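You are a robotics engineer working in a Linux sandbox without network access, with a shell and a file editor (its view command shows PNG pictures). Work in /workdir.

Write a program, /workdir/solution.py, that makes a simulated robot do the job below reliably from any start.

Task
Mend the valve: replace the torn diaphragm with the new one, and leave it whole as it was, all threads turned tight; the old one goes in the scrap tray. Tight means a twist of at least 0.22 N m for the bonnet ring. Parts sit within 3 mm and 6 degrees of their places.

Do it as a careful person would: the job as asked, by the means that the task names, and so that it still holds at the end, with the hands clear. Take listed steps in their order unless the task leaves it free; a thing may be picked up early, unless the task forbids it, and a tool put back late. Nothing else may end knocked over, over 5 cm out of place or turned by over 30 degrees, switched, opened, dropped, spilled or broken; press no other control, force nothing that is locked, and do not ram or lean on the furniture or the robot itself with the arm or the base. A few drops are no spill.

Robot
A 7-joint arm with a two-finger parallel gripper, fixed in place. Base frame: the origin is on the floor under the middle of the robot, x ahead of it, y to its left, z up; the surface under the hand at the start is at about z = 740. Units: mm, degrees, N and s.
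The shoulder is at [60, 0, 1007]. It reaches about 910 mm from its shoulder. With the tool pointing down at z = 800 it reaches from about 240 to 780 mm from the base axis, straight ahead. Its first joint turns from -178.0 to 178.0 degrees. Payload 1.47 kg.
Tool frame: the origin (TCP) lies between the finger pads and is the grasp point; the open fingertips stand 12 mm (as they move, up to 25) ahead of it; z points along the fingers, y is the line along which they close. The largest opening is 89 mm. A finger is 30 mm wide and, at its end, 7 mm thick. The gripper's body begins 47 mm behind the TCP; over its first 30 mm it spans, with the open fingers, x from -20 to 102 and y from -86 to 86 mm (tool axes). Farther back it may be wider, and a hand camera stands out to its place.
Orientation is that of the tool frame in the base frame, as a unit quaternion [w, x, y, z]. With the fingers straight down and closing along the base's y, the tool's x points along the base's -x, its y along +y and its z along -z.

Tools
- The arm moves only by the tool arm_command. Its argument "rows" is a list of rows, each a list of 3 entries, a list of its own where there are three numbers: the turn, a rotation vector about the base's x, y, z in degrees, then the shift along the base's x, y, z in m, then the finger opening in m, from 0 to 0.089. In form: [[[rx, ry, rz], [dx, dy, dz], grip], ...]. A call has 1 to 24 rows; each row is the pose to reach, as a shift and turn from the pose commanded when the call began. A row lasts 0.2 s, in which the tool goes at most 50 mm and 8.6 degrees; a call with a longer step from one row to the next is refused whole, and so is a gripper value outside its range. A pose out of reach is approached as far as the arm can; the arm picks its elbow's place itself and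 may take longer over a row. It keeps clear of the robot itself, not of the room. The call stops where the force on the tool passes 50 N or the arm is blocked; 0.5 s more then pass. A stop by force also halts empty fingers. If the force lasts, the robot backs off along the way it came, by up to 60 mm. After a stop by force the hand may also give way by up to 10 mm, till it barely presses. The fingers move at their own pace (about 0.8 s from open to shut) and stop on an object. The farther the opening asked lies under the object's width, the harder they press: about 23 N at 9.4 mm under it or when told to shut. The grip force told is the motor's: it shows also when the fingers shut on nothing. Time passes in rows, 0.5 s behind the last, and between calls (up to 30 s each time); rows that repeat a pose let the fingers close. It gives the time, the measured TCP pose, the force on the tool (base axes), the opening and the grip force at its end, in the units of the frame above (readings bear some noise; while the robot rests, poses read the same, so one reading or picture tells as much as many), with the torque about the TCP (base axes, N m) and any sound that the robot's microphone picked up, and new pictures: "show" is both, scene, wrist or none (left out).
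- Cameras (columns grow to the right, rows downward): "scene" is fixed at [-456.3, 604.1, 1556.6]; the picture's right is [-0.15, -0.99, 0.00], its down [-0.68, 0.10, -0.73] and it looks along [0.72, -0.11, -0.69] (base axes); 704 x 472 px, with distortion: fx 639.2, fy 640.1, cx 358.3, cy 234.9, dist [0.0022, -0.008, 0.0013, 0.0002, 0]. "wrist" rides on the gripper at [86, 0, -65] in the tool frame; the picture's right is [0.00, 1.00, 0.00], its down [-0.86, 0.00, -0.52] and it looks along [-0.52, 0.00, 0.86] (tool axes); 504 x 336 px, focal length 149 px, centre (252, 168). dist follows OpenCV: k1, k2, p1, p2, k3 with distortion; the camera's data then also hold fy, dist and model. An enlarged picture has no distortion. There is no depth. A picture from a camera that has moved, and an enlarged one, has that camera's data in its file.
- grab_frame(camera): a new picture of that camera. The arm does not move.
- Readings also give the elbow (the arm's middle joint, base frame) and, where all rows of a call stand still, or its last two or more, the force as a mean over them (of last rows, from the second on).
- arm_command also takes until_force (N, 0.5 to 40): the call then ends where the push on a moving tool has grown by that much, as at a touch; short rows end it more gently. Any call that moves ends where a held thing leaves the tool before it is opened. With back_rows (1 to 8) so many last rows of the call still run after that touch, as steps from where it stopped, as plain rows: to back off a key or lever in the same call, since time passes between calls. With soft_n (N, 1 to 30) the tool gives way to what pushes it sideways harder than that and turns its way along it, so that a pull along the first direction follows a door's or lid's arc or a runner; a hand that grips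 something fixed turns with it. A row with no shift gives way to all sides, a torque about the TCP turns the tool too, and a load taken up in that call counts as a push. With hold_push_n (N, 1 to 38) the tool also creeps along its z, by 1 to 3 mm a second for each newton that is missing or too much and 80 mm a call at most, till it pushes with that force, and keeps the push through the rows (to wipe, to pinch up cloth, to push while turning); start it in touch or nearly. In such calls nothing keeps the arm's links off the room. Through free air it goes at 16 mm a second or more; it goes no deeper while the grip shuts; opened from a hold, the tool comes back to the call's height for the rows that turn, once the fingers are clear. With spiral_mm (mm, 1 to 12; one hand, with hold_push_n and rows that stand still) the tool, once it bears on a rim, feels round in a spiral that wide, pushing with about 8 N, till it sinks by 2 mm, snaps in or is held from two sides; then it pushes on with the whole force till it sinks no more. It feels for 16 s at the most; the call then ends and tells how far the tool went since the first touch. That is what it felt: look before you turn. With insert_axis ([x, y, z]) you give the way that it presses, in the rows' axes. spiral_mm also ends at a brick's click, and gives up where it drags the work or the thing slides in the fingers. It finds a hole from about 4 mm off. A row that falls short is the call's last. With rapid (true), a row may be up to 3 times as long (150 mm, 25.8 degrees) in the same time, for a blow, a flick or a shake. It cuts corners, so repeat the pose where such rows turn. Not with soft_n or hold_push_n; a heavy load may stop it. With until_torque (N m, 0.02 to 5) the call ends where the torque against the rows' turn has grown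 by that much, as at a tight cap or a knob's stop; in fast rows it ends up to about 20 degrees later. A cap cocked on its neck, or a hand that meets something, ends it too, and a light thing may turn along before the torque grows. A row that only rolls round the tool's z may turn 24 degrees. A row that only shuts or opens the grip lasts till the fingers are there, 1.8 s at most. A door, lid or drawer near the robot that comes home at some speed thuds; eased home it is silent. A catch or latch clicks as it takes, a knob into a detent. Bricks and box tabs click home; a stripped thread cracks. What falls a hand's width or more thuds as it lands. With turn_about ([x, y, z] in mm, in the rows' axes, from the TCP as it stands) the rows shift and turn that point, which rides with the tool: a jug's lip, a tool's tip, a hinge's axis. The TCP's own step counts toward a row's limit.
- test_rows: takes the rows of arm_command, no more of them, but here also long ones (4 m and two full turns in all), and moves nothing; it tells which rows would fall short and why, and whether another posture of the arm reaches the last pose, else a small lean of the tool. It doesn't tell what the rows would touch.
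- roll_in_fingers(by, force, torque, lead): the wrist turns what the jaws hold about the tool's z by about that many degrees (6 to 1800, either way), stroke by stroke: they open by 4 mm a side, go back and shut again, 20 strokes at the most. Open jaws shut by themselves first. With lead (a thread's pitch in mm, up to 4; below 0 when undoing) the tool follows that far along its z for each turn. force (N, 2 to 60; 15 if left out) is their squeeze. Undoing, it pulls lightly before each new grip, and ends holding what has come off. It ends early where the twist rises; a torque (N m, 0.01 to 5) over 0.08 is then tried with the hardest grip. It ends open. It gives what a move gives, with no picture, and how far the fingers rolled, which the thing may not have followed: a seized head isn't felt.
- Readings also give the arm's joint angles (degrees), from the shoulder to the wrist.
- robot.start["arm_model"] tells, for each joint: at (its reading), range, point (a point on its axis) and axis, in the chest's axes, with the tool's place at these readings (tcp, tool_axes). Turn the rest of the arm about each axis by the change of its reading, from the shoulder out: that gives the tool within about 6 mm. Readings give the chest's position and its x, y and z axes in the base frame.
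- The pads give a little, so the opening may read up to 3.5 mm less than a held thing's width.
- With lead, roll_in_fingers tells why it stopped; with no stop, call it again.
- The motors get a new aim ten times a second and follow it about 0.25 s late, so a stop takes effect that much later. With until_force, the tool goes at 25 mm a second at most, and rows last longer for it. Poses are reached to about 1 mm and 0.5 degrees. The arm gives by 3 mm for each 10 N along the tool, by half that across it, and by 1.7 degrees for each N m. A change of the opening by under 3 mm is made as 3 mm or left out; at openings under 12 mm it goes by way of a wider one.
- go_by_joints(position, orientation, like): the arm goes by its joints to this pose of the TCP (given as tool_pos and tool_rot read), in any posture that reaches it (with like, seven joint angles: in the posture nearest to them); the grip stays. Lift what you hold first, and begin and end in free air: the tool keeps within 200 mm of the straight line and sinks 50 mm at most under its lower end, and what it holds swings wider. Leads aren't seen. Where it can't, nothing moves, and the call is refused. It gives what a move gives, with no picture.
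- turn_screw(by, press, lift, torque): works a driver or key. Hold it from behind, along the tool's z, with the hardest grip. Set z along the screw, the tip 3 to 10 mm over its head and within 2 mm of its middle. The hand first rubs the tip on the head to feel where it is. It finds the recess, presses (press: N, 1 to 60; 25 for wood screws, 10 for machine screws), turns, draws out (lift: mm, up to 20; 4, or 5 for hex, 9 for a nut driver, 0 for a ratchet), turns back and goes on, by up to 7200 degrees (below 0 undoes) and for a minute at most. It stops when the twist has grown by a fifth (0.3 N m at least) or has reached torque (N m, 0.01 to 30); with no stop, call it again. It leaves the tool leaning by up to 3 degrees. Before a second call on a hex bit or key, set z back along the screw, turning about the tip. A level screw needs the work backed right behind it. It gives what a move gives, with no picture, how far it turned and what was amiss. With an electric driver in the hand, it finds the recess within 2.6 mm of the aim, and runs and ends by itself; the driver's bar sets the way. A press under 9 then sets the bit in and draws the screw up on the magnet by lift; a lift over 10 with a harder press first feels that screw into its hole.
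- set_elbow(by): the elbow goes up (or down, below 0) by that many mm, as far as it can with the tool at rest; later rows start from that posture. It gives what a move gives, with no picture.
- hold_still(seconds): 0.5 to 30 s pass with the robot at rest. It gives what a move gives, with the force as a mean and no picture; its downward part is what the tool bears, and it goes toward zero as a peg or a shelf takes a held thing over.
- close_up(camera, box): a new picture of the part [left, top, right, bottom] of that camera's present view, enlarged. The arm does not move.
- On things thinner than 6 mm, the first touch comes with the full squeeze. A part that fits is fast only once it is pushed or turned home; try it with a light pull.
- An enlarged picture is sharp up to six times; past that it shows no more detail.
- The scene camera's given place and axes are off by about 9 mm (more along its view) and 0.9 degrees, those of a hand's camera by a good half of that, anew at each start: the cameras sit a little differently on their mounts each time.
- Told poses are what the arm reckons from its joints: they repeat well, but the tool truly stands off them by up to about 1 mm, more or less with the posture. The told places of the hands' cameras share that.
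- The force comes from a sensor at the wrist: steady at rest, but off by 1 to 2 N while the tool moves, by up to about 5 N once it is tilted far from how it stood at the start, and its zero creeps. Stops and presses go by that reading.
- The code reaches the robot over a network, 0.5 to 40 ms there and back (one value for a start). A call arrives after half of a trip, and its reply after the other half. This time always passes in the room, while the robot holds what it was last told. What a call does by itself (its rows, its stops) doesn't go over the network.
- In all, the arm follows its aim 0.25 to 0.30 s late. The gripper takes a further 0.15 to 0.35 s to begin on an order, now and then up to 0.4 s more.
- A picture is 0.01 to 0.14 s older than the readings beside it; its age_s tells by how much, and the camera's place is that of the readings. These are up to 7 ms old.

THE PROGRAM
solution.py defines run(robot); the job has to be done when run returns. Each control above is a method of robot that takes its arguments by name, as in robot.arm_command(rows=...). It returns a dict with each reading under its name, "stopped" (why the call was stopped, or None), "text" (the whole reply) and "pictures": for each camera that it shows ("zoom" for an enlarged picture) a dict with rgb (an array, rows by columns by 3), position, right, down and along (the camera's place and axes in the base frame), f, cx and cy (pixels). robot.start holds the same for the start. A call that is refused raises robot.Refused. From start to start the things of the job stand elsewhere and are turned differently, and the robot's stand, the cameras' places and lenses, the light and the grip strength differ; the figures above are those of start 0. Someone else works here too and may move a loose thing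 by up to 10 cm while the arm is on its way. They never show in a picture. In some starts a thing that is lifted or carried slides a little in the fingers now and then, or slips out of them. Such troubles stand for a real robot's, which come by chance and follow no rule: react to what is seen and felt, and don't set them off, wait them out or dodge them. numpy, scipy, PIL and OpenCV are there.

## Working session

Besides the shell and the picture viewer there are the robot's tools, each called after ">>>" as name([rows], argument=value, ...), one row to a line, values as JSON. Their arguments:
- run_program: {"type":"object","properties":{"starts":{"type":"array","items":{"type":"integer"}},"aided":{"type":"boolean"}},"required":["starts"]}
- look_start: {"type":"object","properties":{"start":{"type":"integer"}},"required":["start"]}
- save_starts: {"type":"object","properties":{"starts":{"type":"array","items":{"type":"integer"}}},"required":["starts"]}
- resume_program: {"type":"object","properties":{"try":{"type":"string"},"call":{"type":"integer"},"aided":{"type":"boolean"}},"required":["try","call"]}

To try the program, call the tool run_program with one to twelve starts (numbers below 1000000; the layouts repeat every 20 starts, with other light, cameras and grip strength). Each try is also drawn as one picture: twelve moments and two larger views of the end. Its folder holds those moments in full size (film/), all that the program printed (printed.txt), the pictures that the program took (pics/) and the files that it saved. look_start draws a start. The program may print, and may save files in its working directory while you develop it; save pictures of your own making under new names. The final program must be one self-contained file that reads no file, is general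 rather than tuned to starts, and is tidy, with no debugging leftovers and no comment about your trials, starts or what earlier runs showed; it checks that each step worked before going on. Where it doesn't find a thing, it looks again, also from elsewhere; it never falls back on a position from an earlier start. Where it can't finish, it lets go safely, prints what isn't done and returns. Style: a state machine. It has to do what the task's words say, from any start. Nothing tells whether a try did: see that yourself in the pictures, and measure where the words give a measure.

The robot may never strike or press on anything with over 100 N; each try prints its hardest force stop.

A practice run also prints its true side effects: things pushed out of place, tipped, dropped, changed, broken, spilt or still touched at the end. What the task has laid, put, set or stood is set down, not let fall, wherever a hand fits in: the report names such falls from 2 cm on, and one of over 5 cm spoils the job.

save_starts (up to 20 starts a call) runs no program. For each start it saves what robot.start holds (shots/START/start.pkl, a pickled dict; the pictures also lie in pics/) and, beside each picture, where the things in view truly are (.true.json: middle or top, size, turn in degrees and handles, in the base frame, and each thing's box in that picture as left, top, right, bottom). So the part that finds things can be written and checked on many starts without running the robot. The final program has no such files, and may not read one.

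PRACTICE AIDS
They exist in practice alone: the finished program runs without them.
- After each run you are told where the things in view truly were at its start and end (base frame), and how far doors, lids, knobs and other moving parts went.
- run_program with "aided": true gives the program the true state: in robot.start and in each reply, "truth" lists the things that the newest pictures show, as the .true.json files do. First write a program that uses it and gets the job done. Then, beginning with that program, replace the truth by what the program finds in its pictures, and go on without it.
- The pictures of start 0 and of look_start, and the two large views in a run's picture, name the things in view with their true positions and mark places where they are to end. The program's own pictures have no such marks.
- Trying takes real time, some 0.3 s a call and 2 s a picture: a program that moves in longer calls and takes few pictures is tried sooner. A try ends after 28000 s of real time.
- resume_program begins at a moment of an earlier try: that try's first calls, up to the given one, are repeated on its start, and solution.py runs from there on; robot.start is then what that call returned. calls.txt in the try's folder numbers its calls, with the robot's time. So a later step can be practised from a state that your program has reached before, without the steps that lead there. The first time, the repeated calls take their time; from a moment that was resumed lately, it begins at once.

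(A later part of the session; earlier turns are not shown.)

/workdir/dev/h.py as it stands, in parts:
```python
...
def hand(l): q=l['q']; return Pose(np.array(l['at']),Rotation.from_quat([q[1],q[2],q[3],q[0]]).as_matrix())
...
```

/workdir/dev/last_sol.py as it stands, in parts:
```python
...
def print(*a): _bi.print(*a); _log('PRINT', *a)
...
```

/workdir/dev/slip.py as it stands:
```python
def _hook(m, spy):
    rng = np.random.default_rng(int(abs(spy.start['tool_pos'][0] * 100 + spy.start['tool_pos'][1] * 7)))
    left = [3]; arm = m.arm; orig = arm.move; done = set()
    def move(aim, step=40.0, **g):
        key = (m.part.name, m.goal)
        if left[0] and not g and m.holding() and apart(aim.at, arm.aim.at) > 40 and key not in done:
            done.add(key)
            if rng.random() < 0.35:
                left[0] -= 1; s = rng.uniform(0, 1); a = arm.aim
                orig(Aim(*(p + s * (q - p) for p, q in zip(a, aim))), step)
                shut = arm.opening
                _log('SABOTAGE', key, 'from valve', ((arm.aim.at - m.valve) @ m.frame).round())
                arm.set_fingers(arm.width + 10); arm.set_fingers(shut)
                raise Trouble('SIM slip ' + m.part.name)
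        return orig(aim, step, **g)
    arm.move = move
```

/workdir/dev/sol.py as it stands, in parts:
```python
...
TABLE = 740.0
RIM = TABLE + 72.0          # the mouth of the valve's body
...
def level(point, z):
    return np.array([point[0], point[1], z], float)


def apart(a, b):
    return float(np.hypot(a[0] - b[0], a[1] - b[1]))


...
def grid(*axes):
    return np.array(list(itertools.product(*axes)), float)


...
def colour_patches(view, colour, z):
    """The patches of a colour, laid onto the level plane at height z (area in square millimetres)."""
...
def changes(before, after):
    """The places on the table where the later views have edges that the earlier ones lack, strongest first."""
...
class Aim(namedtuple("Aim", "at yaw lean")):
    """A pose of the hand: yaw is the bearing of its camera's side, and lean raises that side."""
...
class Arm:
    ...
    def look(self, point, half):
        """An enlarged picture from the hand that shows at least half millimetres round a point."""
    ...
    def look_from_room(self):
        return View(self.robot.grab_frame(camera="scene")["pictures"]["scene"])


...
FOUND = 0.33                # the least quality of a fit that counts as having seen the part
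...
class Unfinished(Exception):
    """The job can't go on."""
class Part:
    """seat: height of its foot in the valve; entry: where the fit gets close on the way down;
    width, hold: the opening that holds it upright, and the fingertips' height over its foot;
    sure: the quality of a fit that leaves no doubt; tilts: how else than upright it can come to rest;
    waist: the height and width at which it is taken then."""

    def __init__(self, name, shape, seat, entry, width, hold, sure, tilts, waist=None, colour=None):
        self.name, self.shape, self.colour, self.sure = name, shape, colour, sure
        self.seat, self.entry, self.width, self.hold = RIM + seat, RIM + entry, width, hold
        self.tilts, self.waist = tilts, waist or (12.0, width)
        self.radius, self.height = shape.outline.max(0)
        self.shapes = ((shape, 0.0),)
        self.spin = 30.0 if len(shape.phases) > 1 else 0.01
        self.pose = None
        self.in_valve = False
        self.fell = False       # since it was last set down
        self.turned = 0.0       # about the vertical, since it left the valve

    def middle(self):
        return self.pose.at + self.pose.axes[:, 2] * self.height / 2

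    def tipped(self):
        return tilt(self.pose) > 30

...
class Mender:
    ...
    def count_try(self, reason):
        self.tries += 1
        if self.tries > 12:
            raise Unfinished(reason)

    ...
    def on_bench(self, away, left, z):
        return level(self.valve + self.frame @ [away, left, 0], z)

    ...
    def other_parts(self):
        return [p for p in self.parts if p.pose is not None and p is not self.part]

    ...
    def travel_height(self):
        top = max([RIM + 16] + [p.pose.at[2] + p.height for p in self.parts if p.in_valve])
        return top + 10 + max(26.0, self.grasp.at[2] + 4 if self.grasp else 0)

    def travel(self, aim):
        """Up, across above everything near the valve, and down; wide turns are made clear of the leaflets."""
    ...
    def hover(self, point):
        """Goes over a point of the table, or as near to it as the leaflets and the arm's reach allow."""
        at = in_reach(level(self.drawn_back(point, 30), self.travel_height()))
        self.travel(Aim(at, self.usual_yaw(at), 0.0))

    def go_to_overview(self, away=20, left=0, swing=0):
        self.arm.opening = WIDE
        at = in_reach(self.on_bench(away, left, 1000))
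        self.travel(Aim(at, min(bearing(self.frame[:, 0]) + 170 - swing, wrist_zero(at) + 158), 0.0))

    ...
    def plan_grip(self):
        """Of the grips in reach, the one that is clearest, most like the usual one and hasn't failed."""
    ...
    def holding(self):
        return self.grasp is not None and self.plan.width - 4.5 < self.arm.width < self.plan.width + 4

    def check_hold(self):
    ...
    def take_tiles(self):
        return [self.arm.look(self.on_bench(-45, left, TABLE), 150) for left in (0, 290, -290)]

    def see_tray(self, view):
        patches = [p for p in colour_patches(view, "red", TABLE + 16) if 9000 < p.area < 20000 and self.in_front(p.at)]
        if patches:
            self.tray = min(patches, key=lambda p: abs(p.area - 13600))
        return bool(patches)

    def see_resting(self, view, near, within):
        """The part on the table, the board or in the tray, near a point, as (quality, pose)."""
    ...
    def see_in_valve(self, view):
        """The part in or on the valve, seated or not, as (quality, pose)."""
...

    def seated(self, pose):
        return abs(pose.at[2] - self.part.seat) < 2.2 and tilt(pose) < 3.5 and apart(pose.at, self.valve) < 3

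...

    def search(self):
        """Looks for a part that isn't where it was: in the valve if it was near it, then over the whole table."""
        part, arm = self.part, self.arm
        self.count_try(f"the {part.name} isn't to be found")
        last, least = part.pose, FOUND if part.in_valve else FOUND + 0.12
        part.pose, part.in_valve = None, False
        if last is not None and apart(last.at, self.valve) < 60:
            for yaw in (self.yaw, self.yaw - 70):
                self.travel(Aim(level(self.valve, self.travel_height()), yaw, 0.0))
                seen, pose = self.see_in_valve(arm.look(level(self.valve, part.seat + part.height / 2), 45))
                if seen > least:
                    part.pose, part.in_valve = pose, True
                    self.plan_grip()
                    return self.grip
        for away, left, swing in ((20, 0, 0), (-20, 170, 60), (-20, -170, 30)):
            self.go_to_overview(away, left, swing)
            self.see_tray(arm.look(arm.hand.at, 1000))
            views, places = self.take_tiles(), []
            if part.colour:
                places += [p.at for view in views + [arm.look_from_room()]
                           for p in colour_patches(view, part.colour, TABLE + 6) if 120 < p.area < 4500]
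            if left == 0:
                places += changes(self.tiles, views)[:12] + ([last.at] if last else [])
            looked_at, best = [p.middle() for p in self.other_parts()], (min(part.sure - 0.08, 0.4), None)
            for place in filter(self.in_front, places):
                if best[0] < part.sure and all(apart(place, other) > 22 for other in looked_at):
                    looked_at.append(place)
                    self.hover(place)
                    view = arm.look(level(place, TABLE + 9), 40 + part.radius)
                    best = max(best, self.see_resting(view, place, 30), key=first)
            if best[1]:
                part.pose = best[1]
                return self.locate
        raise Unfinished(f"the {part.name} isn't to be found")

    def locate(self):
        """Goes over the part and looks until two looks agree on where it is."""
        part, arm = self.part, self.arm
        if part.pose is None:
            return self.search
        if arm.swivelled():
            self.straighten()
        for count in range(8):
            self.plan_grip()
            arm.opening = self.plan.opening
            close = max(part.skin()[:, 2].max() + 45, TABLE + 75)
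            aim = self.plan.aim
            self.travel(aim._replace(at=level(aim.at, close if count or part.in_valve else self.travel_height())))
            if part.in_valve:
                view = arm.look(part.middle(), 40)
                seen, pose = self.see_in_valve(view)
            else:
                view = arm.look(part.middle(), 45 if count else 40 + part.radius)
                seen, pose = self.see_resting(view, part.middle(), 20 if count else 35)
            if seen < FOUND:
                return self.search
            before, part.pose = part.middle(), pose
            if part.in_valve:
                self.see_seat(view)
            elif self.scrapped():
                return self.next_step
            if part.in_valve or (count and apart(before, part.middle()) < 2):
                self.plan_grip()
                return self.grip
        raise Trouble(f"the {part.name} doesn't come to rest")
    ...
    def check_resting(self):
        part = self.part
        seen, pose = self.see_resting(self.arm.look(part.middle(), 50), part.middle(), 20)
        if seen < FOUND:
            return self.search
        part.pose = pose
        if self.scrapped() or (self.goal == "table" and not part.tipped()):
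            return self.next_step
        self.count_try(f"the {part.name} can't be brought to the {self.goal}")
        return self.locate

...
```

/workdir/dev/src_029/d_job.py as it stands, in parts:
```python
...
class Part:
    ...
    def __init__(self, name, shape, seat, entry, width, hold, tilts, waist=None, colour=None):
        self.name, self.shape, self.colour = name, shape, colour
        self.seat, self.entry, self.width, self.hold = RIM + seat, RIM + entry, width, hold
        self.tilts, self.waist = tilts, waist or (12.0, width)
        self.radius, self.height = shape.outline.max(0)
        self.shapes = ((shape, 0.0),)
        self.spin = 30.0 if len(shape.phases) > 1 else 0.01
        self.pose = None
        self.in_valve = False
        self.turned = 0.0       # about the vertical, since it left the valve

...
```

```bash
cd /workdir; for s in 125 128 131 114 132; do echo == $s; tac runs/033_start$s/trace.txt | sed '/SABOTAGE/q' | tac | grep -E "SABOT|see_|STATE" | cut -c1-135 | head -24; done
```

```text
== 125
SABOTAGE ('spring', 'table') from valve [-3. 12. 72.]
STATE recover spring -> table tries 1 call 118
STATE search spring -> table tries 1 call 121
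   see_in_valve q 0.38 at [243.1 541.3 823.3] tilt 0.5 TRUE [244.0, 542.0, 835.0] tilt 0 yaw -51.0 cpu 39.1
   see_in_valve q 0.36 at [244.2 541.  822. ] tilt 0.7 TRUE [244.0, 541.0, 835.0] tilt 0 yaw -50.0 cpu 37.7
   see_resting q 0.11 at [257.6 577.  752. ] tilt 0.0 TRUE [244.0, 541.0, 835.0] tilt 0 yaw -50.0 cpu 11.5
   see_resting q 0.12 at [199.8 507.4 740. ] tilt 0.0 TRUE [244.0, 541.0, 835.0] tilt 0 yaw -50.0 cpu 6.4
   see_resting q 0.07 at [235.5 477.9 740. ] tilt 0.0 TRUE [244.0, 541.0, 835.0] tilt 0 yaw -50.0 cpu 6.2
   see_resting q 0.19 at [187.8 506.6 749. ] tilt 92.2 TRUE [244.0, 541.0, 835.0] tilt 0 yaw -50.0 cpu 9.9
   see_resting q 0.09 at [303.9 423.6 740. ] tilt 0.0 TRUE [244.0, 541.0, 835.0] tilt 0 yaw -50.0 cpu 6.0
== 128
SABOTAGE ('torn diaphragm', 'tray') from valve [-10. -91.  65.]
STATE recover torn diaphragm -> tray tries 1 call 136
STATE search torn diaphragm -> tray tries 1 call 139
   see_resting q 0.21 at [435.2 149.  755.6] tilt 133.4 TRUE [437.0, 9.0, 749.0] tilt 0 yaw -110.0 cpu 2.6
   see_resting q 0.05 at [386.5 206.7 740. ] tilt 0.0 TRUE [437.0, 9.0, 749.0] tilt 0 yaw -110.0 cpu 2.4
   see_resting q 0.22 at [434.3 150.5 755.5] tilt 130.3 TRUE [437.0, 9.0, 749.0] tilt 0 yaw -110.0 cpu 2.3
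   see_resting q 0.20 at [441.7 207.9 755.6] tilt 131.4 TRUE [437.0, 9.0, 749.0] tilt 0 yaw -110.0 cpu 2.4
   see_resting q 0.36 at [516.3  98.8 770. ] tilt 176.1 TRUE [437.0, 9.0, 749.0] tilt 0 yaw -110.0 cpu 2.5
== 131
SABOTAGE ('spring', 'valve') from valve [-48. -70.  72.]
STATE recover spring -> valve tries 1 call 314
STATE search spring -> valve tries 1 call 317
   see_resting q 0.37 at [377.1 186.2 749. ] tilt 90.2 TRUE [367.0, 193.0, 749.0] tilt 90 yaw 54.0 cpu 12.0
   see_resting q 0.12 at [254.2 503.3 752. ] tilt 0.0 TRUE [367.0, 193.0, 749.0] tilt 90 yaw 54.0 cpu 13.3
   see_resting q 0.09 at [234.4 401.6 740. ] tilt 0.0 TRUE [367.0, 193.0, 749.0] tilt 90 yaw 54.0 cpu 7.4
   see_resting q 0.06 at [266.7 368.7 740. ] tilt 0.0 TRUE [367.0, 193.0, 749.0] tilt 90 yaw 54.0 cpu 7.6
   see_resting q 0.03 at [185.2 349.1 740. ] tilt 0.0 TRUE [367.0, 193.0, 749.0] tilt 90 yaw 54.0 cpu 6.5
   see_resting q 0.09 at [290.9 409.9 752. ] tilt 0.0 TRUE [367.0, 193.0, 749.0] tilt 90 yaw 54.0 cpu 14.3
STATE locate spring -> valve tries 2 call 334
   see_resting q 0.30 at [363.4 195.6 740. ] tilt 0.0 TRUE [367.0, 193.0, 749.0] tilt 90 yaw 54.0 cpu 18.8
STATE search spring -> valve tries 2 call 337
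   see_resting q 0.36 at [377.5 186.3 749. ] tilt 90.4 TRUE [367.0, 193.0, 749.0] tilt 90 yaw 54.0 cpu 13.2
   see_resting q 0.10 at [253.6 505.6 752. ] tilt 0.0 TRUE [367.0, 193.0, 749.0] tilt 90 yaw 54.0 cpu 12.9
   see_resting q 0.09 at [227.8 408.7 740. ] tilt 0.0 TRUE [367.0, 193.0, 749.0] tilt 90 yaw 54.0 cpu 6.2
   see_resting q 0.07 at [254.6 380.7 740. ] tilt 0.0 TRUE [367.0, 193.0, 749.0] tilt 90 yaw 54.0 cpu 6.5
   see_resting q 0.03 at [196.7 379.9 740. ] tilt 0.0 TRUE [367.0, 193.0, 749.0] tilt 90 yaw 54.0 cpu 6.7
STATE locate spring -> valve tries 3 call 355
   see_resting q 0.28 at [361.6 195.8 740. ] tilt 0.0 TRUE [367.0, 193.0, 749.0] tilt 90 yaw 54.0 cpu 16.8
STATE search spring -> valve tries 3 call 358
   see_resting q 0.34 at [357.1 202.4 749.1] tilt 88.8 TRUE [367.0, 193.0, 749.0] tilt 90 yaw 54.0 cpu 12.8
   see_resting q 0.10 at [252.8 504.4 752. ] tilt 0.0 TRUE [367.0, 193.0, 749.0] tilt 90 yaw 54.0 cpu 8.3
   see_resting q 0.08 at [227.5 409.8 740. ] tilt 0.0 TRUE [367.0, 193.0, 749.0] tilt 90 yaw 54.0 cpu 5.4
   see_resting q 0.06 at [265.4 372.9 740. ] tilt 0.0 TRUE [367.0, 193.0, 749.0] tilt 90 yaw 54.0 cpu 6.5
== 114
SABOTAGE ('bonnet', 'table') from valve [-61. -58.  64.]
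STATE recover bonnet -> table tries 1 call 97
STATE search bonnet -> table tries 1 call 100
   see_resting q 0.26 at [561.8 343.6 792. ] tilt 177.7 TRUE [141.0, 121.0, 65.0] tilt 123 yaw 70.0 cpu 7.1
   see_resting q 0.37 at [502.3 407.2 770.9] tilt 123.9 TRUE [141.0, 121.0, 65.0] tilt 123 yaw 70.0 cpu 3.7
   see_resting q 0.35 at [504.9 356.8 770.9] tilt 124.2 TRUE [141.0, 121.0, 65.0] tilt 123 yaw 70.0 cpu 3.8
   see_resting q 0.37 at [532.3 304.5 782.9] tilt 123.6 TRUE [141.0, 121.0, 65.0] tilt 123 yaw 70.0 cpu 7.3
== 132
SABOTAGE ('bonnet ring', 'valve') from valve [-51.  -1.  79.]
STATE recover bonnet ring -> valve tries 1 call 272
STATE search bonnet ring -> valve tries 1 call 275
   see_in_valve q 0.29 at [182.4 549.4 815.5] tilt 36.3 TRUE [-24.0, 213.0, 57.0] tilt 0 yaw -4.0 cpu 6.4
   see_in_valve q 0.45 at [193.4 539.  807.2] tilt 22.3 TRUE [-24.0, 213.0, 57.0] tilt 0 yaw -4.0 cpu 5.6
   see_resting q 0.65 at [321.2 335.1 772.9] tilt 91.1 TRUE [-24.0, 213.0, 57.0] tilt 0 yaw -4.0 cpu 1.6
STATE locate bonnet ring -> valve tries 2 call 291
   see_resting q 0.40 at [323.  331.9 772.9] tilt 89.6 TRUE [-24.0, 213.0, 57.0] tilt 0 yaw -4.0 cpu 5.4
   see_resting q 0.15 at [308.  316.5 744. ] tilt 0.0 TRUE [-24.0, 213.0, 57.0] tilt 0 yaw -4.0 cpu 2.0
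STATE search bonnet ring -> valve tries 2 call 299
   see_resting q 0.65 at [321.1 334.5 772.9] tilt 90.6 TRUE [-24.0, 213.0, 57.0] tilt 0 yaw -4.0 cpu 1.7
STATE locate bonnet ring -> valve tries 3 call 308
   see_resting q 0.40 at [325.8 329.1 772.9] tilt 89.4 TRUE [-24.0, 213.0, 57.0] tilt 0 yaw -4.0 cpu 5.4
   see_resting q 0.25 at [313.8 315.8 772.9] tilt 91.7 TRUE [-24.0, 213.0, 57.0] tilt 0 yaw -4.0 cpu 2.4
STATE search bonnet ring -> valve tries 3 call 316
   see_resting q 0.65 at [321.2 334.9 772.9] tilt 90.8 TRUE [-24.0, 213.0, 57.0] tilt 0 yaw -4.0 cpu 2.7
STATE locate bonnet ring -> valve tries 4 call 325
   see_resting q 0.40 at [325.2 329.2 772.9] tilt 88.7 TRUE [-24.0, 213.0, 57.0] tilt 0 yaw -4.0 cpu 8.1
   see_resting q 0.15 at [307.9 316.3 744. ] tilt 0.0 TRUE [-24.0, 213.0, 57.0] tilt 0 yaw -4.0 cpu 2.6
STATE search bonnet ring -> valve tries 4 call 333
   see_resting q 0.64 at [321.1 334.6 772.9] tilt 90.9 TRUE [-24.0, 213.0, 57.0] tilt 0 yaw -4.0 cpu 2.7
STATE locate bonnet ring -> valve tries 5 call 342
   see_resting q 0.39 at [322.9 332.3 772.9] tilt 89.8 TRUE [-24.0, 213.0, 57.0] tilt 0 yaw -4.0 cpu 6.1
   see_resting q 0.25 at [310.8 318.2 772.9] tilt 89.6 TRUE [-24.0, 213.0, 57.0] tilt 0 yaw -4.0 cpu 2.6
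```

```bash
cd /workdir; sed -n '/SABOTAGE/,$p' runs/033_start130/trace.txt | sed -n 10,50p | cut -c1-190
```

```text
  70 t182 arm_ 2x[10.1, 9.8, -7.8]  at[459.9, 300.4, 868.5] F[-0.3, -0.3, 0.5] T[0.04, -0.04, 0.0] g60.8/0 J[12, 1, 0, -114]   
  71 look
   see_in_valve q 0.20 at [459.4 300.8 812. ] tilt 0.0 TRUE [385.0, 185.0, 760.0] tilt 123 yaw 73.0 cpu 7.6
  72 t190 arm_ 2x[-4.7, -0.1, 0.5]  at[455.9, 300.4, 869.6] F[0.1, -0.1, 0.1] T[0.01, 0.01, 0.01] g60.8/0 J[12, 1, 0, -114]   
  73 t193 arm_ 12x[-0.7, -0.1, -0.6]  at[454.8, 300.2, 869.2] F[-0.2, 0.0, -0.1] T[0.0, -0.03, 0.01] g60.8/0 J[12, -9, 3, -46]   
  74 t194 arm_ 2x[5.4, 0.2, -0.2]  at[460.3, 301.1, 869.0] F[-0.2, -0.4, 0.4] T[0.05, -0.02, 0.01] g60.8/0 J[13, -9, 2, -45]   
  75 look
   see_in_valve q 0.20 at [460.5 300.8 812. ] tilt 0.2 TRUE [385.0, 185.0, 760.0] tilt 123 yaw 73.0 cpu 6.8
  76 t202 arm_ 2x[-5.2, -0.1, 0.0]  at[455.4, 300.4, 869.2] F[-0.2, -0.3, 0.3] T[0.04, -0.03, 0.01] g89.0/0 J[12, -9, 2, -45]   
  77 t206 arm_ 14x[-0.2, -0.1, 130.8]  at[454.6, 300.9, 999.3] F[-0.6, -0.1, 0.2] T[0.02, -0.08, 0.0] g89.0/0 J[4, -2, 0, -134]   
  78 t207 arm_ 2x[25.6, -0.2, 0.7]  at[480.6, 300.7, 1000.5] F[-0.5, -0.2, 0.7] T[0.04, -0.09, 0.01] g89.0/0 J[8, -2, 0, -136]   
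  79 look
  80 look
  81 look
  82 look
  83 t209 arm_ 9x[-112.6, -134.4, -131.5]  at[367.8, 165.7, 869.1] F[-0.2, 0.2, 0.6] T[-0.02, -0.03, 0.0] g89.0/0 J[-15, -5, -2, -121]   
  84 look
   see_resting q 0.70 at [375.8 171.8 770.7] tilt 123.4 TRUE [385.0, 185.0, 760.0] tilt 123 yaw 73.0 cpu 4.2
STATE locate bonnet -> table tries 2 call 84
  85 t217 arm_ 15x[18.0, 21.1, -0.1]  at[385.6, 187.3, 868.6] F[-0.1, -0.4, 0.4] T[0.06, -0.01, 0.0] g60.8/0 J[-9, 7, 2, -28]   
  86 look
   see_resting q 0.62 at [375.6 172.  770.8] tilt 123.9 TRUE [385.0, 185.0, 760.0] tilt 123 yaw 73.0 cpu 9.8
  87 t228 arm_ 3x[0.2, -0.5, -32.5]  at[386.3, 186.5, 835.9] F[0.0, -0.5, 0.6] T[0.08, 0.01, 0.0] g60.8/0 J[-5, 7, 0, -26]   
  88 look
   see_resting q 0.48 at [376.  171.9 771. ] tilt 123.9 TRUE [385.0, 185.0, 760.0] tilt 123 yaw 73.0 cpu 1.9
STATE grip bonnet -> table tries 2 call 88
  89 t231 arm_ 2x[-0.6, 0.4, 0.0]  at[385.6, 187.6, 836.1] F[0.1, -0.3, 0.1] T[0.05, 0.02, 0.0] g60.8/0 J[-5, 7, 1, -28]   
  90 t234 arm_ 6x[0.1, -0.7, -49.0] {'until_force': 4} at[384.9, 186.4, 786.9] F[0.3, -0.4, 0.7] T[0.07, 0.05, 0.01] g60.8/0 J[3, 7, -1, -27]   
  91 t235 arm_ 2x[0.8, 0.5, 0.2]  at[386.2, 186.9, 787.2] F[-0.1, -0.3, 0.3] T[0.05, -0.01, 0.0] g60.8/0 J[3, 7, 0, -28]   
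  92 t236 arm_ 1x[0.0, 0.0, -3.1] {'until_force': 4} at[386.0, 187.0, 784.0] F[0.3, -0.1, 0.6] T[0.02, 0.04, 0.0] g60.8/0 J[4, 7, 0, -28]   
  93 t237 arm_ 3x[0.0, 0.0, 0.0]  at[386.0, 187.0, 784.1] F[0.2, -0.3, 1.0] T[0.02, 0.04, 0.0] g47.7/28 J[4, 7, 0, -28]   
PRINT grip: the fingers missed the bonnet
STATE recover bonnet -> table tries 3 call 93
  94 t239 hold  {'seconds': 1.0} at[386.0, 187.0, 784.1] F[0.3, -0.2, 1.0] T[0.02, 0.04, 0.01] g47.7/28 J[4, 7, 0, -28]   
  95 t240 arm_ 3x[0.0, 0.0, 0.0]  at[386.0, 187.0, 784.1] F[0.2, -0.1, 0.6] T[0.02, 0.03, 0.01] g60.5/0 J[4, 7, 0, -28]   
  96 t242 arm_ 5x[0.0, 0.0, 84.9]  at[386.1, 187.0, 869.6] F[-0.2, -0.2, 0.0] T[0.04, -0.03, 0.0] g60.5/0 J[-10, 7, 2, -29]   
STATE locate bonnet -> table tries 3 call 96
  97 t246 arm_ 14x[-9.5, 4.2, -0.6]  at[376.4, 191.0, 868.8] F[0.1, -0.3, 0.3] T[0.05, 0.03, 0.0] g57.3/0 J[-11, 0, 0, -116]   
  98 look
   see_resting q 0.75 at [376.2 171.8 770.5] tilt 123.1 TRUE [386.0, 185.0, 759.0] tilt 123 yaw 75.0 cpu 9.7
  99 t259 arm_ 15x[5.5, -11.0, 0.2]  at[382.6, 179.9, 868.8] F[-0.2, -0.5, 0.5] T[0.08, -0.04, 0.01] g60.5/0 J[-11, 8, 2, -27]   
```

```bash
cd /workdir; python3 - <<'E'
p='src/d_job.py'; s=open(p).read()
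def rep(a,b):
    global s
    assert s.count(a)==1,(s.count(a),a); s=s.replace(a,b)
a=s.index('    def search(self):'); b=s.index('    def locate(self):')
s=s[:a]+'''    def search(self):
        """Looks for a part that isn't where it was, in ever wider rounds, and takes the best sight of a round."""
        part = self.part
        last = part.middle() if part.pose else self.on_bench(-100, 0, TABLE)
        part.pose, part.in_valve = None, False
        rounds = [itertools.chain(self.sights_in_valve(last), self.sights_at(self.changed_places(last)))]
        if part.colour:
            rounds += [self.sights_at(self.coloured_places(-20, *side)) for side in ((170, 60), (-170, 30))]
        else:
            table = [self.on_bench(away, left, TABLE) for away, left in grid(span(160, 58) - 58, span(410, 58))]
            rounds.append(self.sights_at(sorted(table, key=lambda place: apart(place, last))))
        for sights in rounds:
            self.count_try(f"the {part.name} isn't to be found")
            best = (part.likely, None)
            for sight in sights:
                best = max(best, sight, key=first)
                if best[0] > part.sure:
                    break
            if best[1]:
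                part.pose = best[1]
                if part.middle()[2] < RIM - 15:
                    return self.locate
                part.in_valve = True
                self.plan_grip()
                return self.grip
        raise Unfinished(f"the {part.name} isn't to be found")

'''+s[b:]
rep('''    def seated(self, pose):
''','''    def sights_in_valve(self, last):
        """Looks for the part in the valve from two sides, if it was near that last."""
        part = self.part
        if apart(last, self.valve) < 60:
            for yaw in (self.yaw, self.yaw - 70):
                self.travel(Aim(level(self.valve, self.travel_height()), yaw, 0.0))
                yield self.see_in_valve(self.arm.look(level(self.valve, part.seat + part.height / 2), 45))

    def sights_at(self, places):
        """Looks for the part round one place of the table after the other."""
        looked_at = [p.middle() for p in self.other_parts()]
        for place in filter(self.in_front, places):
            if all(apart(place, other) > 22 for other in looked_at):
                looked_at.append(place)
                self.hover(place)
                yield self.see_resting(self.arm.look(level(place, TABLE + 9), 40 + self.part.radius), place, 30)

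    def coloured_places(self, away, left, swing):
        """The places that have the part's colour, seen from an overview and from the room."""
        self.go_to_overview(away, left, swing)
        self.see_tray(self.arm.look(self.arm.hand.at, 1000))
        for view in self.take_tiles() + [self.arm.look_from_room()] if self.part.colour else []:
            yield from (p.at for p in colour_patches(view, self.part.colour, TABLE + 6) if 120 < p.area < 4500)

    def changed_places(self, last):
        """The places that have the part's colour or have changed since the survey, and where it was last."""
        coloured = list(self.coloured_places(20, 0, 0))
        yield from coloured + changes(self.tiles, self.take_tiles())[:12] + [last]

    def seated(self, pose):
''')
rep('''        self.name, self.shape, self.colour, self.sure = name, shape, colour, sure
''','''        self.name, self.shape, self.colour = name, shape, colour
        self.sure, self.likely = sure, min(sure - 0.09, 0.4)
''')
rep('''    sure: the quality of a fit that leaves no doubt; tilts: how else than upright it can come to rest;
    waist: the height and width at which it is taken then."""''','''    sure: the quality of a fit that leaves no doubt (likely: the least that counts on the table);
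    tilts: how else than upright it can come to rest; waist: the height and width at which it is taken then."""''')
rep('''                view = arm.look(part.middle(), 45 if count else 40 + part.radius)
                seen, pose = self.see_resting(view, part.middle(), 20 if count else 35)
            if seen < FOUND:
                return self.search
''','''                view = arm.look(part.middle(), min(45, 26 + part.radius) if count else 40 + part.radius)
                seen, pose = self.see_resting(view, part.middle(), 20 if count else 35)
            if seen < (FOUND if part.in_valve else part.likely):
                if count or part.in_valve:
                    return self.search
                continue
''')
rep('''        seen, pose = self.see_resting(self.arm.look(part.middle(), 50), part.middle(), 20)
        if seen < FOUND:
            return self.search
''','''        seen, pose = self.see_resting(self.arm.look(part.middle(), min(50, 31 + part.radius)), part.middle(), 20)
        if seen < part.likely:
            return self.search
''')
rep('''        return self.grasp is not None and self.plan.width - 4.5 < self.arm.width < self.plan.width + 4
''','''        return self.grasp is not None and -4.5 < self.arm.width - self.plan.width < (8 if self.part.tipped() else 4)
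''')
open(p,'w').write(s)
E
sh dev/mk.sh /workdir/dev/slip.py; awk 'length>120' dev/sol.py; python3 -c "
import numpy as np
span=lambda h,s:np.arange(-np.floor(h/s),np.floor(h/s)+1)*s
print(span(160,58)-58, span(410,58))"
```

```text
[-174. -116.  -58.    0.   58.] [-406. -348. -290. -232. -174. -116.  -58.    0.   58.  116.  174.  232.
  290.  348.  406.]
```

```bash
cd /workdir; sed -i 's/grid(span(160, 58) - 58, span(410, 58))/grid(span(170, 56)[:-1], span(400, 56))/' src/d_job.py; sh dev/mk.sh /workdir/dev/slip.py; awk 'length>120' dev/sol.py; grep -n "span(170" src/d_job.py
```

```text
495:            table = [self.on_bench(away, left, TABLE) for away, left in grid(span(170, 56)[:-1], span(400, 56))]
```

>>> run_program(starts=[125,128,131,130,135,136,137,138,139,140], aided=true)

```text
start 125: the program ran to its end; ended at 369 s after 172 calls; force stops 0; side effects: none; picture: runs/034_start125/film.png
truly, at the start (base frame, mm): new diaphragm middle [73.0, 535.0, 749.0], turned 8.0 degrees; valve bonnet middle [255.0, 537.0, 832.0], turned -45.0 degrees; bonnet ring middle [255.0, 537.0, 811.0], turned -45.0 degrees; scrap tray top [431.0, 318.0, 744.0], turned -45.0 degrees; scrap tray middle [431.0, 318.0, 750.0], turned -45.0 degrees; pickling jar leaflet middle [567.0, 538.0, 873.0], turned 135.0 degrees
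truly, at the end (base frame, mm): new diaphragm middle [73.0, 535.0, 749.0], turned 8.0 degrees; support ring middle [255.0, 538.0, 814.0], turned -45.0 degrees; valve spring middle [53.0, 702.0, 753.0], turned -167.0 degrees; valve bonnet middle [252.0, 407.0, 760.0], turned -43.0 degrees; bonnet ring middle [189.0, 470.0, 751.0], turned -150.0 degrees; torn diaphragm middle [255.0, 537.0, 813.0], turned -45.0 degrees; scrap tray top [431.0, 318.0, 744.0], turned -45.0 degrees; valve leaflet middle [229.0, 823.0, 873.0], turned -47.0 degrees; feeder perch middle [-97.0, 957.0, 765.0], turned -135.0 degrees; feeder perch middle [-150.0, 1010.0, 765.0], turned -135.0 degrees; perch board middle [-152.0, 1008.0, 755.0], turned -45.0 degrees; hanger cup middle [-254.0, 933.0, 777.0], turned -45.0 degrees
park: SIM slip bonnet
park: SIM slip spring
park: stopped in row 11: the force on the tool changed by as much as was asked; the commanded pose now lies on the row's line, as far along as the tool got
park: the arm fell short of its aim
park: the arm fell short of its aim
park: the arm fell short of its aim
park: the arm fell short of its aim
park: the arm fell short of its aim
park: the arm fell short of its aim
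park: the arm fell short of its aim
park: the arm fell short of its aim
park: the arm fell short of its aim
park: the arm fell short of its aim
While letting go: the arm fell short of its aim
Stopped: the arm fell short of its aim. Not done: spring to the table, support ring to the table, torn diaphragm to the tray, new diaphragm to the valve, support ring to the valve, spring to the valve, bonnet to the valve, bonnet ring to the valve.

start 128: the program ran to its end; ended at 900 s after 480 calls; force stops 0; side effects: none; picture: runs/034_start128/film.png
truly, at the start (base frame, mm): new diaphragm middle [372.0, 434.0, 749.0], turned 76.0 degrees; valve bonnet middle [510.0, 200.0, 832.0], turned -90.0 degrees; bonnet ring middle [510.0, 200.0, 811.0], turned -90.0 degrees; scrap tray top [480.0, -80.0, 744.0], turned -90.0 degrees; scrap tray middle [480.0, -80.0, 750.0], turned -90.0 degrees; pickling jar leaflet middle [731.0, -20.0, 873.0], turned 90.0 degrees
truly, at the end (base frame, mm): valve bonnet middle [510.0, 200.0, 832.0], turned -89.0 degrees; bonnet ring middle [510.0, 200.0, 810.0], turned 68.0 degrees; torn diaphragm middle [476.0, -75.0, 754.0], turned 149.0 degrees; scrap tray top [480.0, -80.0, 744.0], turned -90.0 degrees; valve leaflet middle [729.0, 420.0, 873.0], turned -90.0 degrees; pickling jar leaflet middle [731.0, -20.0, 873.0], turned 90.0 degrees; scrap tray middle [480.0, -80.0, 750.0], turned -90.0 degrees
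discard: SIM slip torn diaphragm
insert: SIM slip bonnet ring
The bonnet ring bears a twist of 0.33 N m.
The valve is mended.

start 131: the program ran to its end; ended at 1444 s after 447 calls; force stops 0; side effects: sv spring on the floor; picture: runs/034_start131/film.png
truly, at the start (base frame, mm): new diaphragm middle [137.0, 374.0, 749.0], turned 57.0 degrees; valve bonnet middle [255.0, 467.0, 832.0], turned -45.0 degrees; bonnet ring middle [255.0, 467.0, 811.0], turned -45.0 degrees; scrap tray top [431.0, 247.0, 744.0], turned -45.0 degrees; valve leaflet middle [266.0, 792.0, 873.0], turned -45.0 degrees
truly, at the end (base frame, mm): new diaphragm middle [254.0, 467.0, 813.0], turned 30.0 degrees; support ring middle [255.0, 467.0, 814.0], turned -46.0 degrees; valve bonnet middle [123.0, 465.0, 760.0], turned -45.0 degrees; bonnet ring middle [228.0, 358.0, 751.0], turned -179.0 degrees; torn diaphragm middle [428.0, 246.0, 753.0], turned -48.0 degrees; scrap tray top [431.0, 247.0, 744.0], turned -45.0 degrees; valve leaflet middle [266.0, 792.0, 873.0], turned -45.0 degrees; feeder perch middle [-97.0, 886.0, 765.0], turned -135.0 degrees; feeder perch middle [-150.0, 939.0, 765.0], turned -135.0 degrees; perch board middle [-152.0, 937.0, 755.0], turned -45.0 degrees; bottle rack middle [-290.0, 898.0, 755.0], turned -45.0 degrees
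insert: SIM slip new diaphragm
insert: SIM slip spring
Stopped: the spring isn't to be found. Not done: spring to the valve, bonnet to the valve, bonnet ring to the valve.

start 130: the program ran to its end; ended at 3356 s after 1068 calls; force stops 0; side effects: sv bonnet on the floor; picture: runs/034_start130/film.png
truly, at the start (base frame, mm): new diaphragm middle [536.0, 510.0, 749.0], turned -169.0 degrees; valve bonnet middle [460.0, 300.0, 832.0], turned -90.0 degrees; bonnet ring middle [460.0, 300.0, 811.0], turned -90.0 degrees; scrap tray top [430.0, 20.0, 744.0], turned -90.0 degrees; pickling jar leaflet middle [681.0, 80.0, 873.0], turned 90.0 degrees; scrap tray middle [430.0, 20.0, 750.0], turned -90.0 degrees
truly, at the end (base frame, mm): new diaphragm middle [536.0, 510.0, 749.0], turned -169.0 degrees; support ring middle [460.0, 300.0, 814.0], turned -90.0 degrees; valve spring middle [460.0, 300.0, 820.0], turned -90.0 degrees; valve bonnet middle [41.0, 187.0, 65.0], turned 29.0 degrees; bonnet ring middle [365.0, 300.0, 751.0], turned -57.0 degrees; torn diaphragm middle [460.0, 300.0, 813.0], turned -90.0 degrees; scrap tray top [430.0, 20.0, 744.0], turned -90.0 degrees; scrap tray middle [430.0, 20.0, 750.0], turned -90.0 degrees; pickling jar leaflet middle [681.0, 80.0, 873.0], turned 90.0 degrees
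park: SIM slip bonnet
Stopped: the bonnet isn't to be found. Not done: bonnet to the table, spring to the table, support ring to the table, torn diaphragm to the tray, new diaphragm to the valve, support ring to the valve, spring to the valve, bonnet to the valve, bonnet ring to the valve.

start 135: the program ran to its end; ended at 1062 s after 501 calls; force stops 1, the hardest at 50 N; side effects: none; picture: runs/034_start135/film.png
truly, at the start (base frame, mm): new diaphragm middle [-11.0, 706.0, 749.0], turned -102.0 degrees; valve bonnet middle [149.0, 573.0, 832.0], turned -45.0 degrees; bonnet ring middle [149.0, 573.0, 811.0], turned -45.0 degrees; scrap tray top [325.0, 353.0, 744.0], turned -45.0 degrees
truly, at the end (base frame, mm): valve bonnet middle [149.0, 573.0, 832.0], turned -127.0 degrees; bonnet ring middle [149.0, 573.0, 810.0], turned -115.0 degrees; torn diaphragm middle [325.0, 354.0, 753.0], turned -45.0 degrees; scrap tray top [325.0, 353.0, 744.0], turned -45.0 degrees; valve leaflet middle [148.0, 883.0, 873.0], turned -45.0 degrees; pickling jar leaflet middle [461.0, 574.0, 873.0], turned 135.0 degrees; scrap tray middle [325.0, 353.0, 750.0], turned -45.0 degrees
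park: SIM slip bonnet ring
insert: SIM slip support ring
insert: SIM slip spring
The bonnet ring bears a twist of 0.34 N m.
The valve is mended.

start 136: the program ran to its end; ended at 210 s after 92 calls; force stops 0; side effects: sv ring on the floor; picture: runs/034_start136/film.png
truly, at the start (base frame, mm): new diaphragm middle [178.0, 472.0, 749.0], turned -26.0 degrees; valve bonnet middle [290.0, 502.0, 832.0], turned -45.0 degrees; bonnet ring middle [290.0, 502.0, 811.0], turned -45.0 degrees; scrap tray top [467.0, 283.0, 744.0], turned -45.0 degrees; scrap tray middle [467.0, 283.0, 750.0], turned -45.0 degrees
truly, at the end (base frame, mm): new diaphragm middle [178.0, 472.0, 749.0], turned -26.0 degrees; valve bonnet middle [290.0, 502.0, 832.0], turned -45.0 degrees; scrap tray top [467.0, 283.0, 744.0], turned -45.0 degrees; scrap tray middle [467.0, 283.0, 750.0], turned -45.0 degrees
park: SIM slip bonnet ring
Stopped: the bonnet ring isn't to be found. Not done: bonnet ring to the table, bonnet to the table, spring to the table, support ring to the table, torn diaphragm to the tray, new diaphragm to the valve, support ring to the valve, spring to the valve, bonnet to the valve, bonnet ring to the valve.

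start 137: the program ran to its end; ended at 208 s after 94 calls; force stops 0; side effects: none; picture: runs/034_start137/film.png
truly, at the start (base frame, mm): new diaphragm middle [25.0, 651.0, 749.0], turned -43.0 degrees; valve bonnet middle [255.0, 537.0, 832.0], turned -45.0 degrees; bonnet ring middle [255.0, 537.0, 811.0], turned -45.0 degrees; scrap tray top [431.0, 318.0, 744.0], turned -45.0 degrees; scrap tray middle [431.0, 318.0, 750.0], turned -45.0 degrees; pickling jar leaflet middle [567.0, 538.0, 873.0], turned 135.0 degrees
truly, at the end (base frame, mm): new diaphragm middle [25.0, 651.0, 749.0], turned -43.0 degrees; valve bonnet middle [255.0, 537.0, 832.0], turned -45.0 degrees; bonnet ring middle [36.0, 178.0, 56.0], turned -45.0 degrees; scrap tray top [431.0, 318.0, 744.0], turned -45.0 degrees; scrap tray middle [431.0, 318.0, 750.0], turned -45.0 degrees
park: SIM slip bonnet ring
Stopped: the bonnet ring isn't to be found. Not done: bonnet ring to the table, bonnet to the table, spring to the table, support ring to the table, torn diaphragm to the tray, new diaphragm to the valve, support ring to the valve, spring to the valve, bonnet to the valve, bonnet ring to the valve.

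start 138: the program ran to its end; ended at 538 s after 299 calls; force stops 0; side effects: sv support on the floor; picture: runs/034_start138/film.png
truly, at the start (base frame, mm): new diaphragm middle [536.0, 247.0, 749.0], turned 132.0 degrees; valve bonnet middle [460.0, 250.0, 832.0], turned -90.0 degrees; bonnet ring middle [460.0, 250.0, 811.0], turned -90.0 degrees; scrap tray top [430.0, -30.0, 744.0], turned -90.0 degrees
truly, at the end (base frame, mm): new diaphragm middle [536.0, 247.0, 749.0], turned 132.0 degrees; valve spring middle [361.0, 352.0, 753.0], turned -90.0 degrees; valve bonnet middle [364.0, 162.0, 760.0], turned -90.0 degrees; bonnet ring middle [366.0, 251.0, 751.0], turned 128.0 degrees; torn diaphragm middle [461.0, 251.0, 813.0], turned -90.0 degrees; scrap tray top [430.0, -30.0, 744.0], turned -90.0 degrees; valve leaflet middle [679.0, 470.0, 873.0], turned -90.0 degrees; pickling jar leaflet middle [681.0, 30.0, 873.0], turned 90.0 degrees; scrap tray middle [430.0, -30.0, 750.0], turned -90.0 degrees
park: SIM slip support ring
grip: the fingers missed the support ring
grip: the fingers missed the support ring
grip: the fingers missed the support ring
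grip: the fingers missed the support ring
grip: the fingers missed the support ring
grip: the fingers missed the support ring
grip: the fingers missed the support ring
grip: the fingers missed the support ring
grip: the fingers missed the support ring
Stopped: the fingers missed the support ring. Not done: support ring to the table, torn diaphragm to the tray, new diaphragm to the valve, support ring to the valve, spring to the valve, bonnet to the valve, bonnet ring to the valve.

start 139: the program ran to its end; ended at 211 s after 92 calls; force stops 0; side effects: sv ring on the floor; picture: runs/034_start139/film.png
truly, at the start (base frame, mm): new diaphragm middle [64.0, 536.0, 749.0], turned -82.0 degrees; valve bonnet middle [255.0, 537.0, 832.0], turned -45.0 degrees; bonnet ring middle [255.0, 537.0, 811.0], turned -45.0 degrees; scrap tray top [431.0, 318.0, 744.0], turned -45.0 degrees; scrap tray middle [431.0, 318.0, 750.0], turned -45.0 degrees
truly, at the end (base frame, mm): new diaphragm middle [64.0, 536.0, 749.0], turned -82.0 degrees; valve bonnet middle [255.0, 537.0, 832.0], turned -45.0 degrees; bonnet ring middle [172.0, 451.0, 11.0], turned -158.0 degrees; scrap tray top [431.0, 318.0, 744.0], turned -45.0 degrees; scrap tray middle [431.0, 318.0, 750.0], turned -45.0 degrees
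park: SIM slip bonnet ring
Stopped: the bonnet ring isn't to be found. Not done: bonnet ring to the table, bonnet to the table, spring to the table, support ring to the table, torn diaphragm to the tray, new diaphragm to the valve, support ring to the valve, spring to the valve, bonnet to the valve, bonnet ring to the valve.

start 140: the program ran to its end; ended at 1008 s after 572 calls; force stops 0; side effects: none; picture: runs/034_start140/film.png
truly, at the start (base frame, mm): new diaphragm middle [140.0, 676.0, 749.0], turned -110.0 degrees; valve bonnet middle [219.0, 502.0, 832.0], turned -45.0 degrees; bonnet ring middle [219.0, 502.0, 811.0], turned -45.0 degrees; scrap tray top [396.0, 283.0, 744.0], turned -45.0 degrees; scrap tray middle [396.0, 283.0, 750.0], turned -45.0 degrees
truly, at the end (base frame, mm): valve bonnet middle [220.0, 502.0, 832.0], turned -44.0 degrees; bonnet ring middle [219.0, 502.0, 810.0], turned 134.0 degrees; torn diaphragm middle [396.0, 284.0, 753.0], turned -42.0 degrees; scrap tray top [396.0, 283.0, 744.0], turned -45.0 degrees; valve leaflet middle [218.0, 812.0, 873.0], turned -45.0 degrees; pickling jar leaflet middle [531.0, 503.0, 873.0], turned 135.0 degrees; scrap tray middle [396.0, 283.0, 750.0], turned -45.0 degrees
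park: SIM slip support ring
insert: SIM slip new diaphragm
insert: SIM slip bonnet ring
The bonnet ring bears a twist of 0.35 N m.
The valve is mended.
```

```bash
cd /workdir; grep -n "stopped in row 11" -B12 -A22 runs/034_start125/trace.txt | sed -n 1,48p | cut -c1-210
```

```text
173-  124 t287 arm_ 2x[0.1, 0.1, -0.8]  at[236.0, 539.7, 858.1] F[-0.4, 0.2, 0.3] T[-0.03, -0.07, 0.0] g36.4/0 J[25, 4, -2, -135]   
174-  125 t288 arm_ 1x[-0.2, -0.4, 0.0]  at[235.8, 538.6, 858.2] F[-0.2, 0.1, 0.2] T[-0.02, -0.04, 0.0] g36.8/0 J[25, 4, -2, -135]   
175-  126 t288 arm_ 1x[-0.1, 0.4, -0.0]  at[235.8, 539.0, 858.1] F[-0.3, 0.4, 0.5] T[-0.05, -0.05, 0.0] g36.8/0 J[25, 4, -2, -135]   
176-  127 t289 arm_ 1x[0.0, 0.0, -2.3] {'until_force': 4} at[235.9, 539.0, 856.0] F[-0.3, 0.4, 0.4] T[-0.06, -0.04, 0.0] g36.4/0 J[25, 4, -2, -135]   
177-  128 t291 arm_ 3x[0.0, 0.0, 0.0]  at[235.8, 539.0, 856.0] F[-0.4, 0.2, 0.4] T[-0.03, -0.06, 0.0] g18.0/28 J[25, 4, -2, -135]   
178-STATE lift spring -> table tries 2 call 128
179-  129 t292 arm_ 3x[0.0, 0.0, 30.0] {'until_force': 30} at[235.7, 539.0, 886.4] F[-0.4, 0.4, 0.3] T[-0.05, -0.08, 0.0] g18.0/28 J[23, 5, -2, -135]   
180-STATE park spring -> table tries 2 call 129
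181-  130 t297 arm_ 19x[-165.1, 106.1, -22.4]  at[70.8, 645.6, 863.3] F[-0.3, 0.0, 0.2] T[0.0, -0.06, 0.0] g18.0/27 J[41, -12, 9, -5]   
182-  131 t300 arm_ 9x[-0.2, -0.5, -50.0]  at[69.9, 645.0, 814.1] F[-0.6, -0.3, 1.8] T[-0.25, -0.05, -0.06] g18.0/28 J[40, 14, 9, -14]   
183-  132 look
184-   see_grasp False grasp [-15.12  -0.1   18.02] pitch 55.4 foot [ 69.8 650.8 791.3] q 0.40 TRUE [70.0, 658.0, 796.0] tilt 54 yaw -174.0 cpu 2.2
185:  133 t304 arm_ 11x[0.8, -1.2, -45.4] {'until_force': 3} at[72.2, 644.3, 772.9] F[-0.1, 0.0, 2.5] T[-0.3, -0.01, -0.01] g18.0/28 J[48, 14, 6, -14]  stopped in row 11: the force on the tool changed by as muc
186:PRINT park: stopped in row 11: the force on the tool changed by as much as was asked; the commanded pose now lies on the row's line, as far along as the tool got
187-STATE recover spring -> table tries 3 call 133
188-  134 t306 hold  {'seconds': 1.0} at[72.2, 644.3, 772.9] F[-0.4, 0.0, 2.2] T[-0.29, -0.01, -0.01] g18.0/28 J[48, 14, 6, -14]   
189-STATE lift spring -> table tries 3 call 134
190-  135 t308 arm_ 3x[0.0, 0.0, 30.0] {'until_force': 35} at[72.2, 644.1, 802.7] F[-0.5, -0.3, 1.8] T[-0.24, -0.03, -0.06] g18.0/28 J[43, 14, 7, -14]   
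191-STATE park spring -> table tries 3 call 135
192-  136 t310 arm_ 9x[0.0, 0.0, 61.3]  at[72.6, 644.0, 864.3] F[-0.1, 0.5, 0.3] T[-0.07, -0.03, 0.0] g18.0/28 J[40, -13, 9, -6]   
193-  137 t312 arm_ 5x[-19.6, 88.2, -0.3]  at[56.2, 716.1, 863.6] F[-0.1, 0.3, -0.2] T[-0.05, -0.02, 0.0] g18.0/28 J[71, -10, 10, -2]   
194-PRINT park: the arm fell short of its aim
195-STATE recover spring -> table tries 4 call 137
196-  138 t313 hold  {'seconds': 1.0} at[56.2, 716.4, 864.1] F[-0.3, 0.2, 0.4] T[-0.03, -0.06, 0.0] g18.0/28 J[71, -10, 10, -2]   
197-STATE lift spring -> table tries 4 call 138
198-  139 t315 arm_ 3x[0.0, 0.0, 30.0] {'until_force': 38} at[56.1, 715.5, 873.6] F[0.1, 0.2, 0.6] T[-0.04, 0.0, 0.0] g18.0/28 J[69, -9, 8, -1]   
199-STATE park spring -> table tries 4 call 139
200-  140 t316 arm_ 2x[-3.1, 16.7, -9.6]  at[55.3, 715.7, 871.7] F[0.2, 0.1, 0.4] T[-0.01, 0.02, 0.01] g18.0/28 J[68, -5, 4, -1]   
201-PRINT park: the arm fell short of its aim
202-STATE recover spring -> table tries 5 call 140
203-  141 t318 hold  {'seconds': 1.0} at[55.3, 715.9, 872.2] F[0.0, 0.1, 0.4] T[-0.01, 0.0, 0.0] g18.0/28 J[68, -5, 4, -1]   
204-STATE lift spring -> table tries 5 call 141
205-  142 t319 arm_ 3x[0.0, 0.0, 30.0] {'until_force': 38} at[55.5, 713.8, 891.8] F[-0.1, 0.1, 0.3] T[-0.02, -0.03, 0.0] g18.0/28 J[67, -2, 2, -1]   
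206-STATE park spring -> table tries 5 call 142
207-  143 t320 arm_ 3x[-2.5, 18.4, -27.8]  at[55.5, 714.7, 888.5] F[-0.2, 0.1, 0.4] T[-0.02, -0.03, 0.0] g18.0/28 J[68, -2, 2, -1]   
208-PRINT park: the arm fell short of its aim
```

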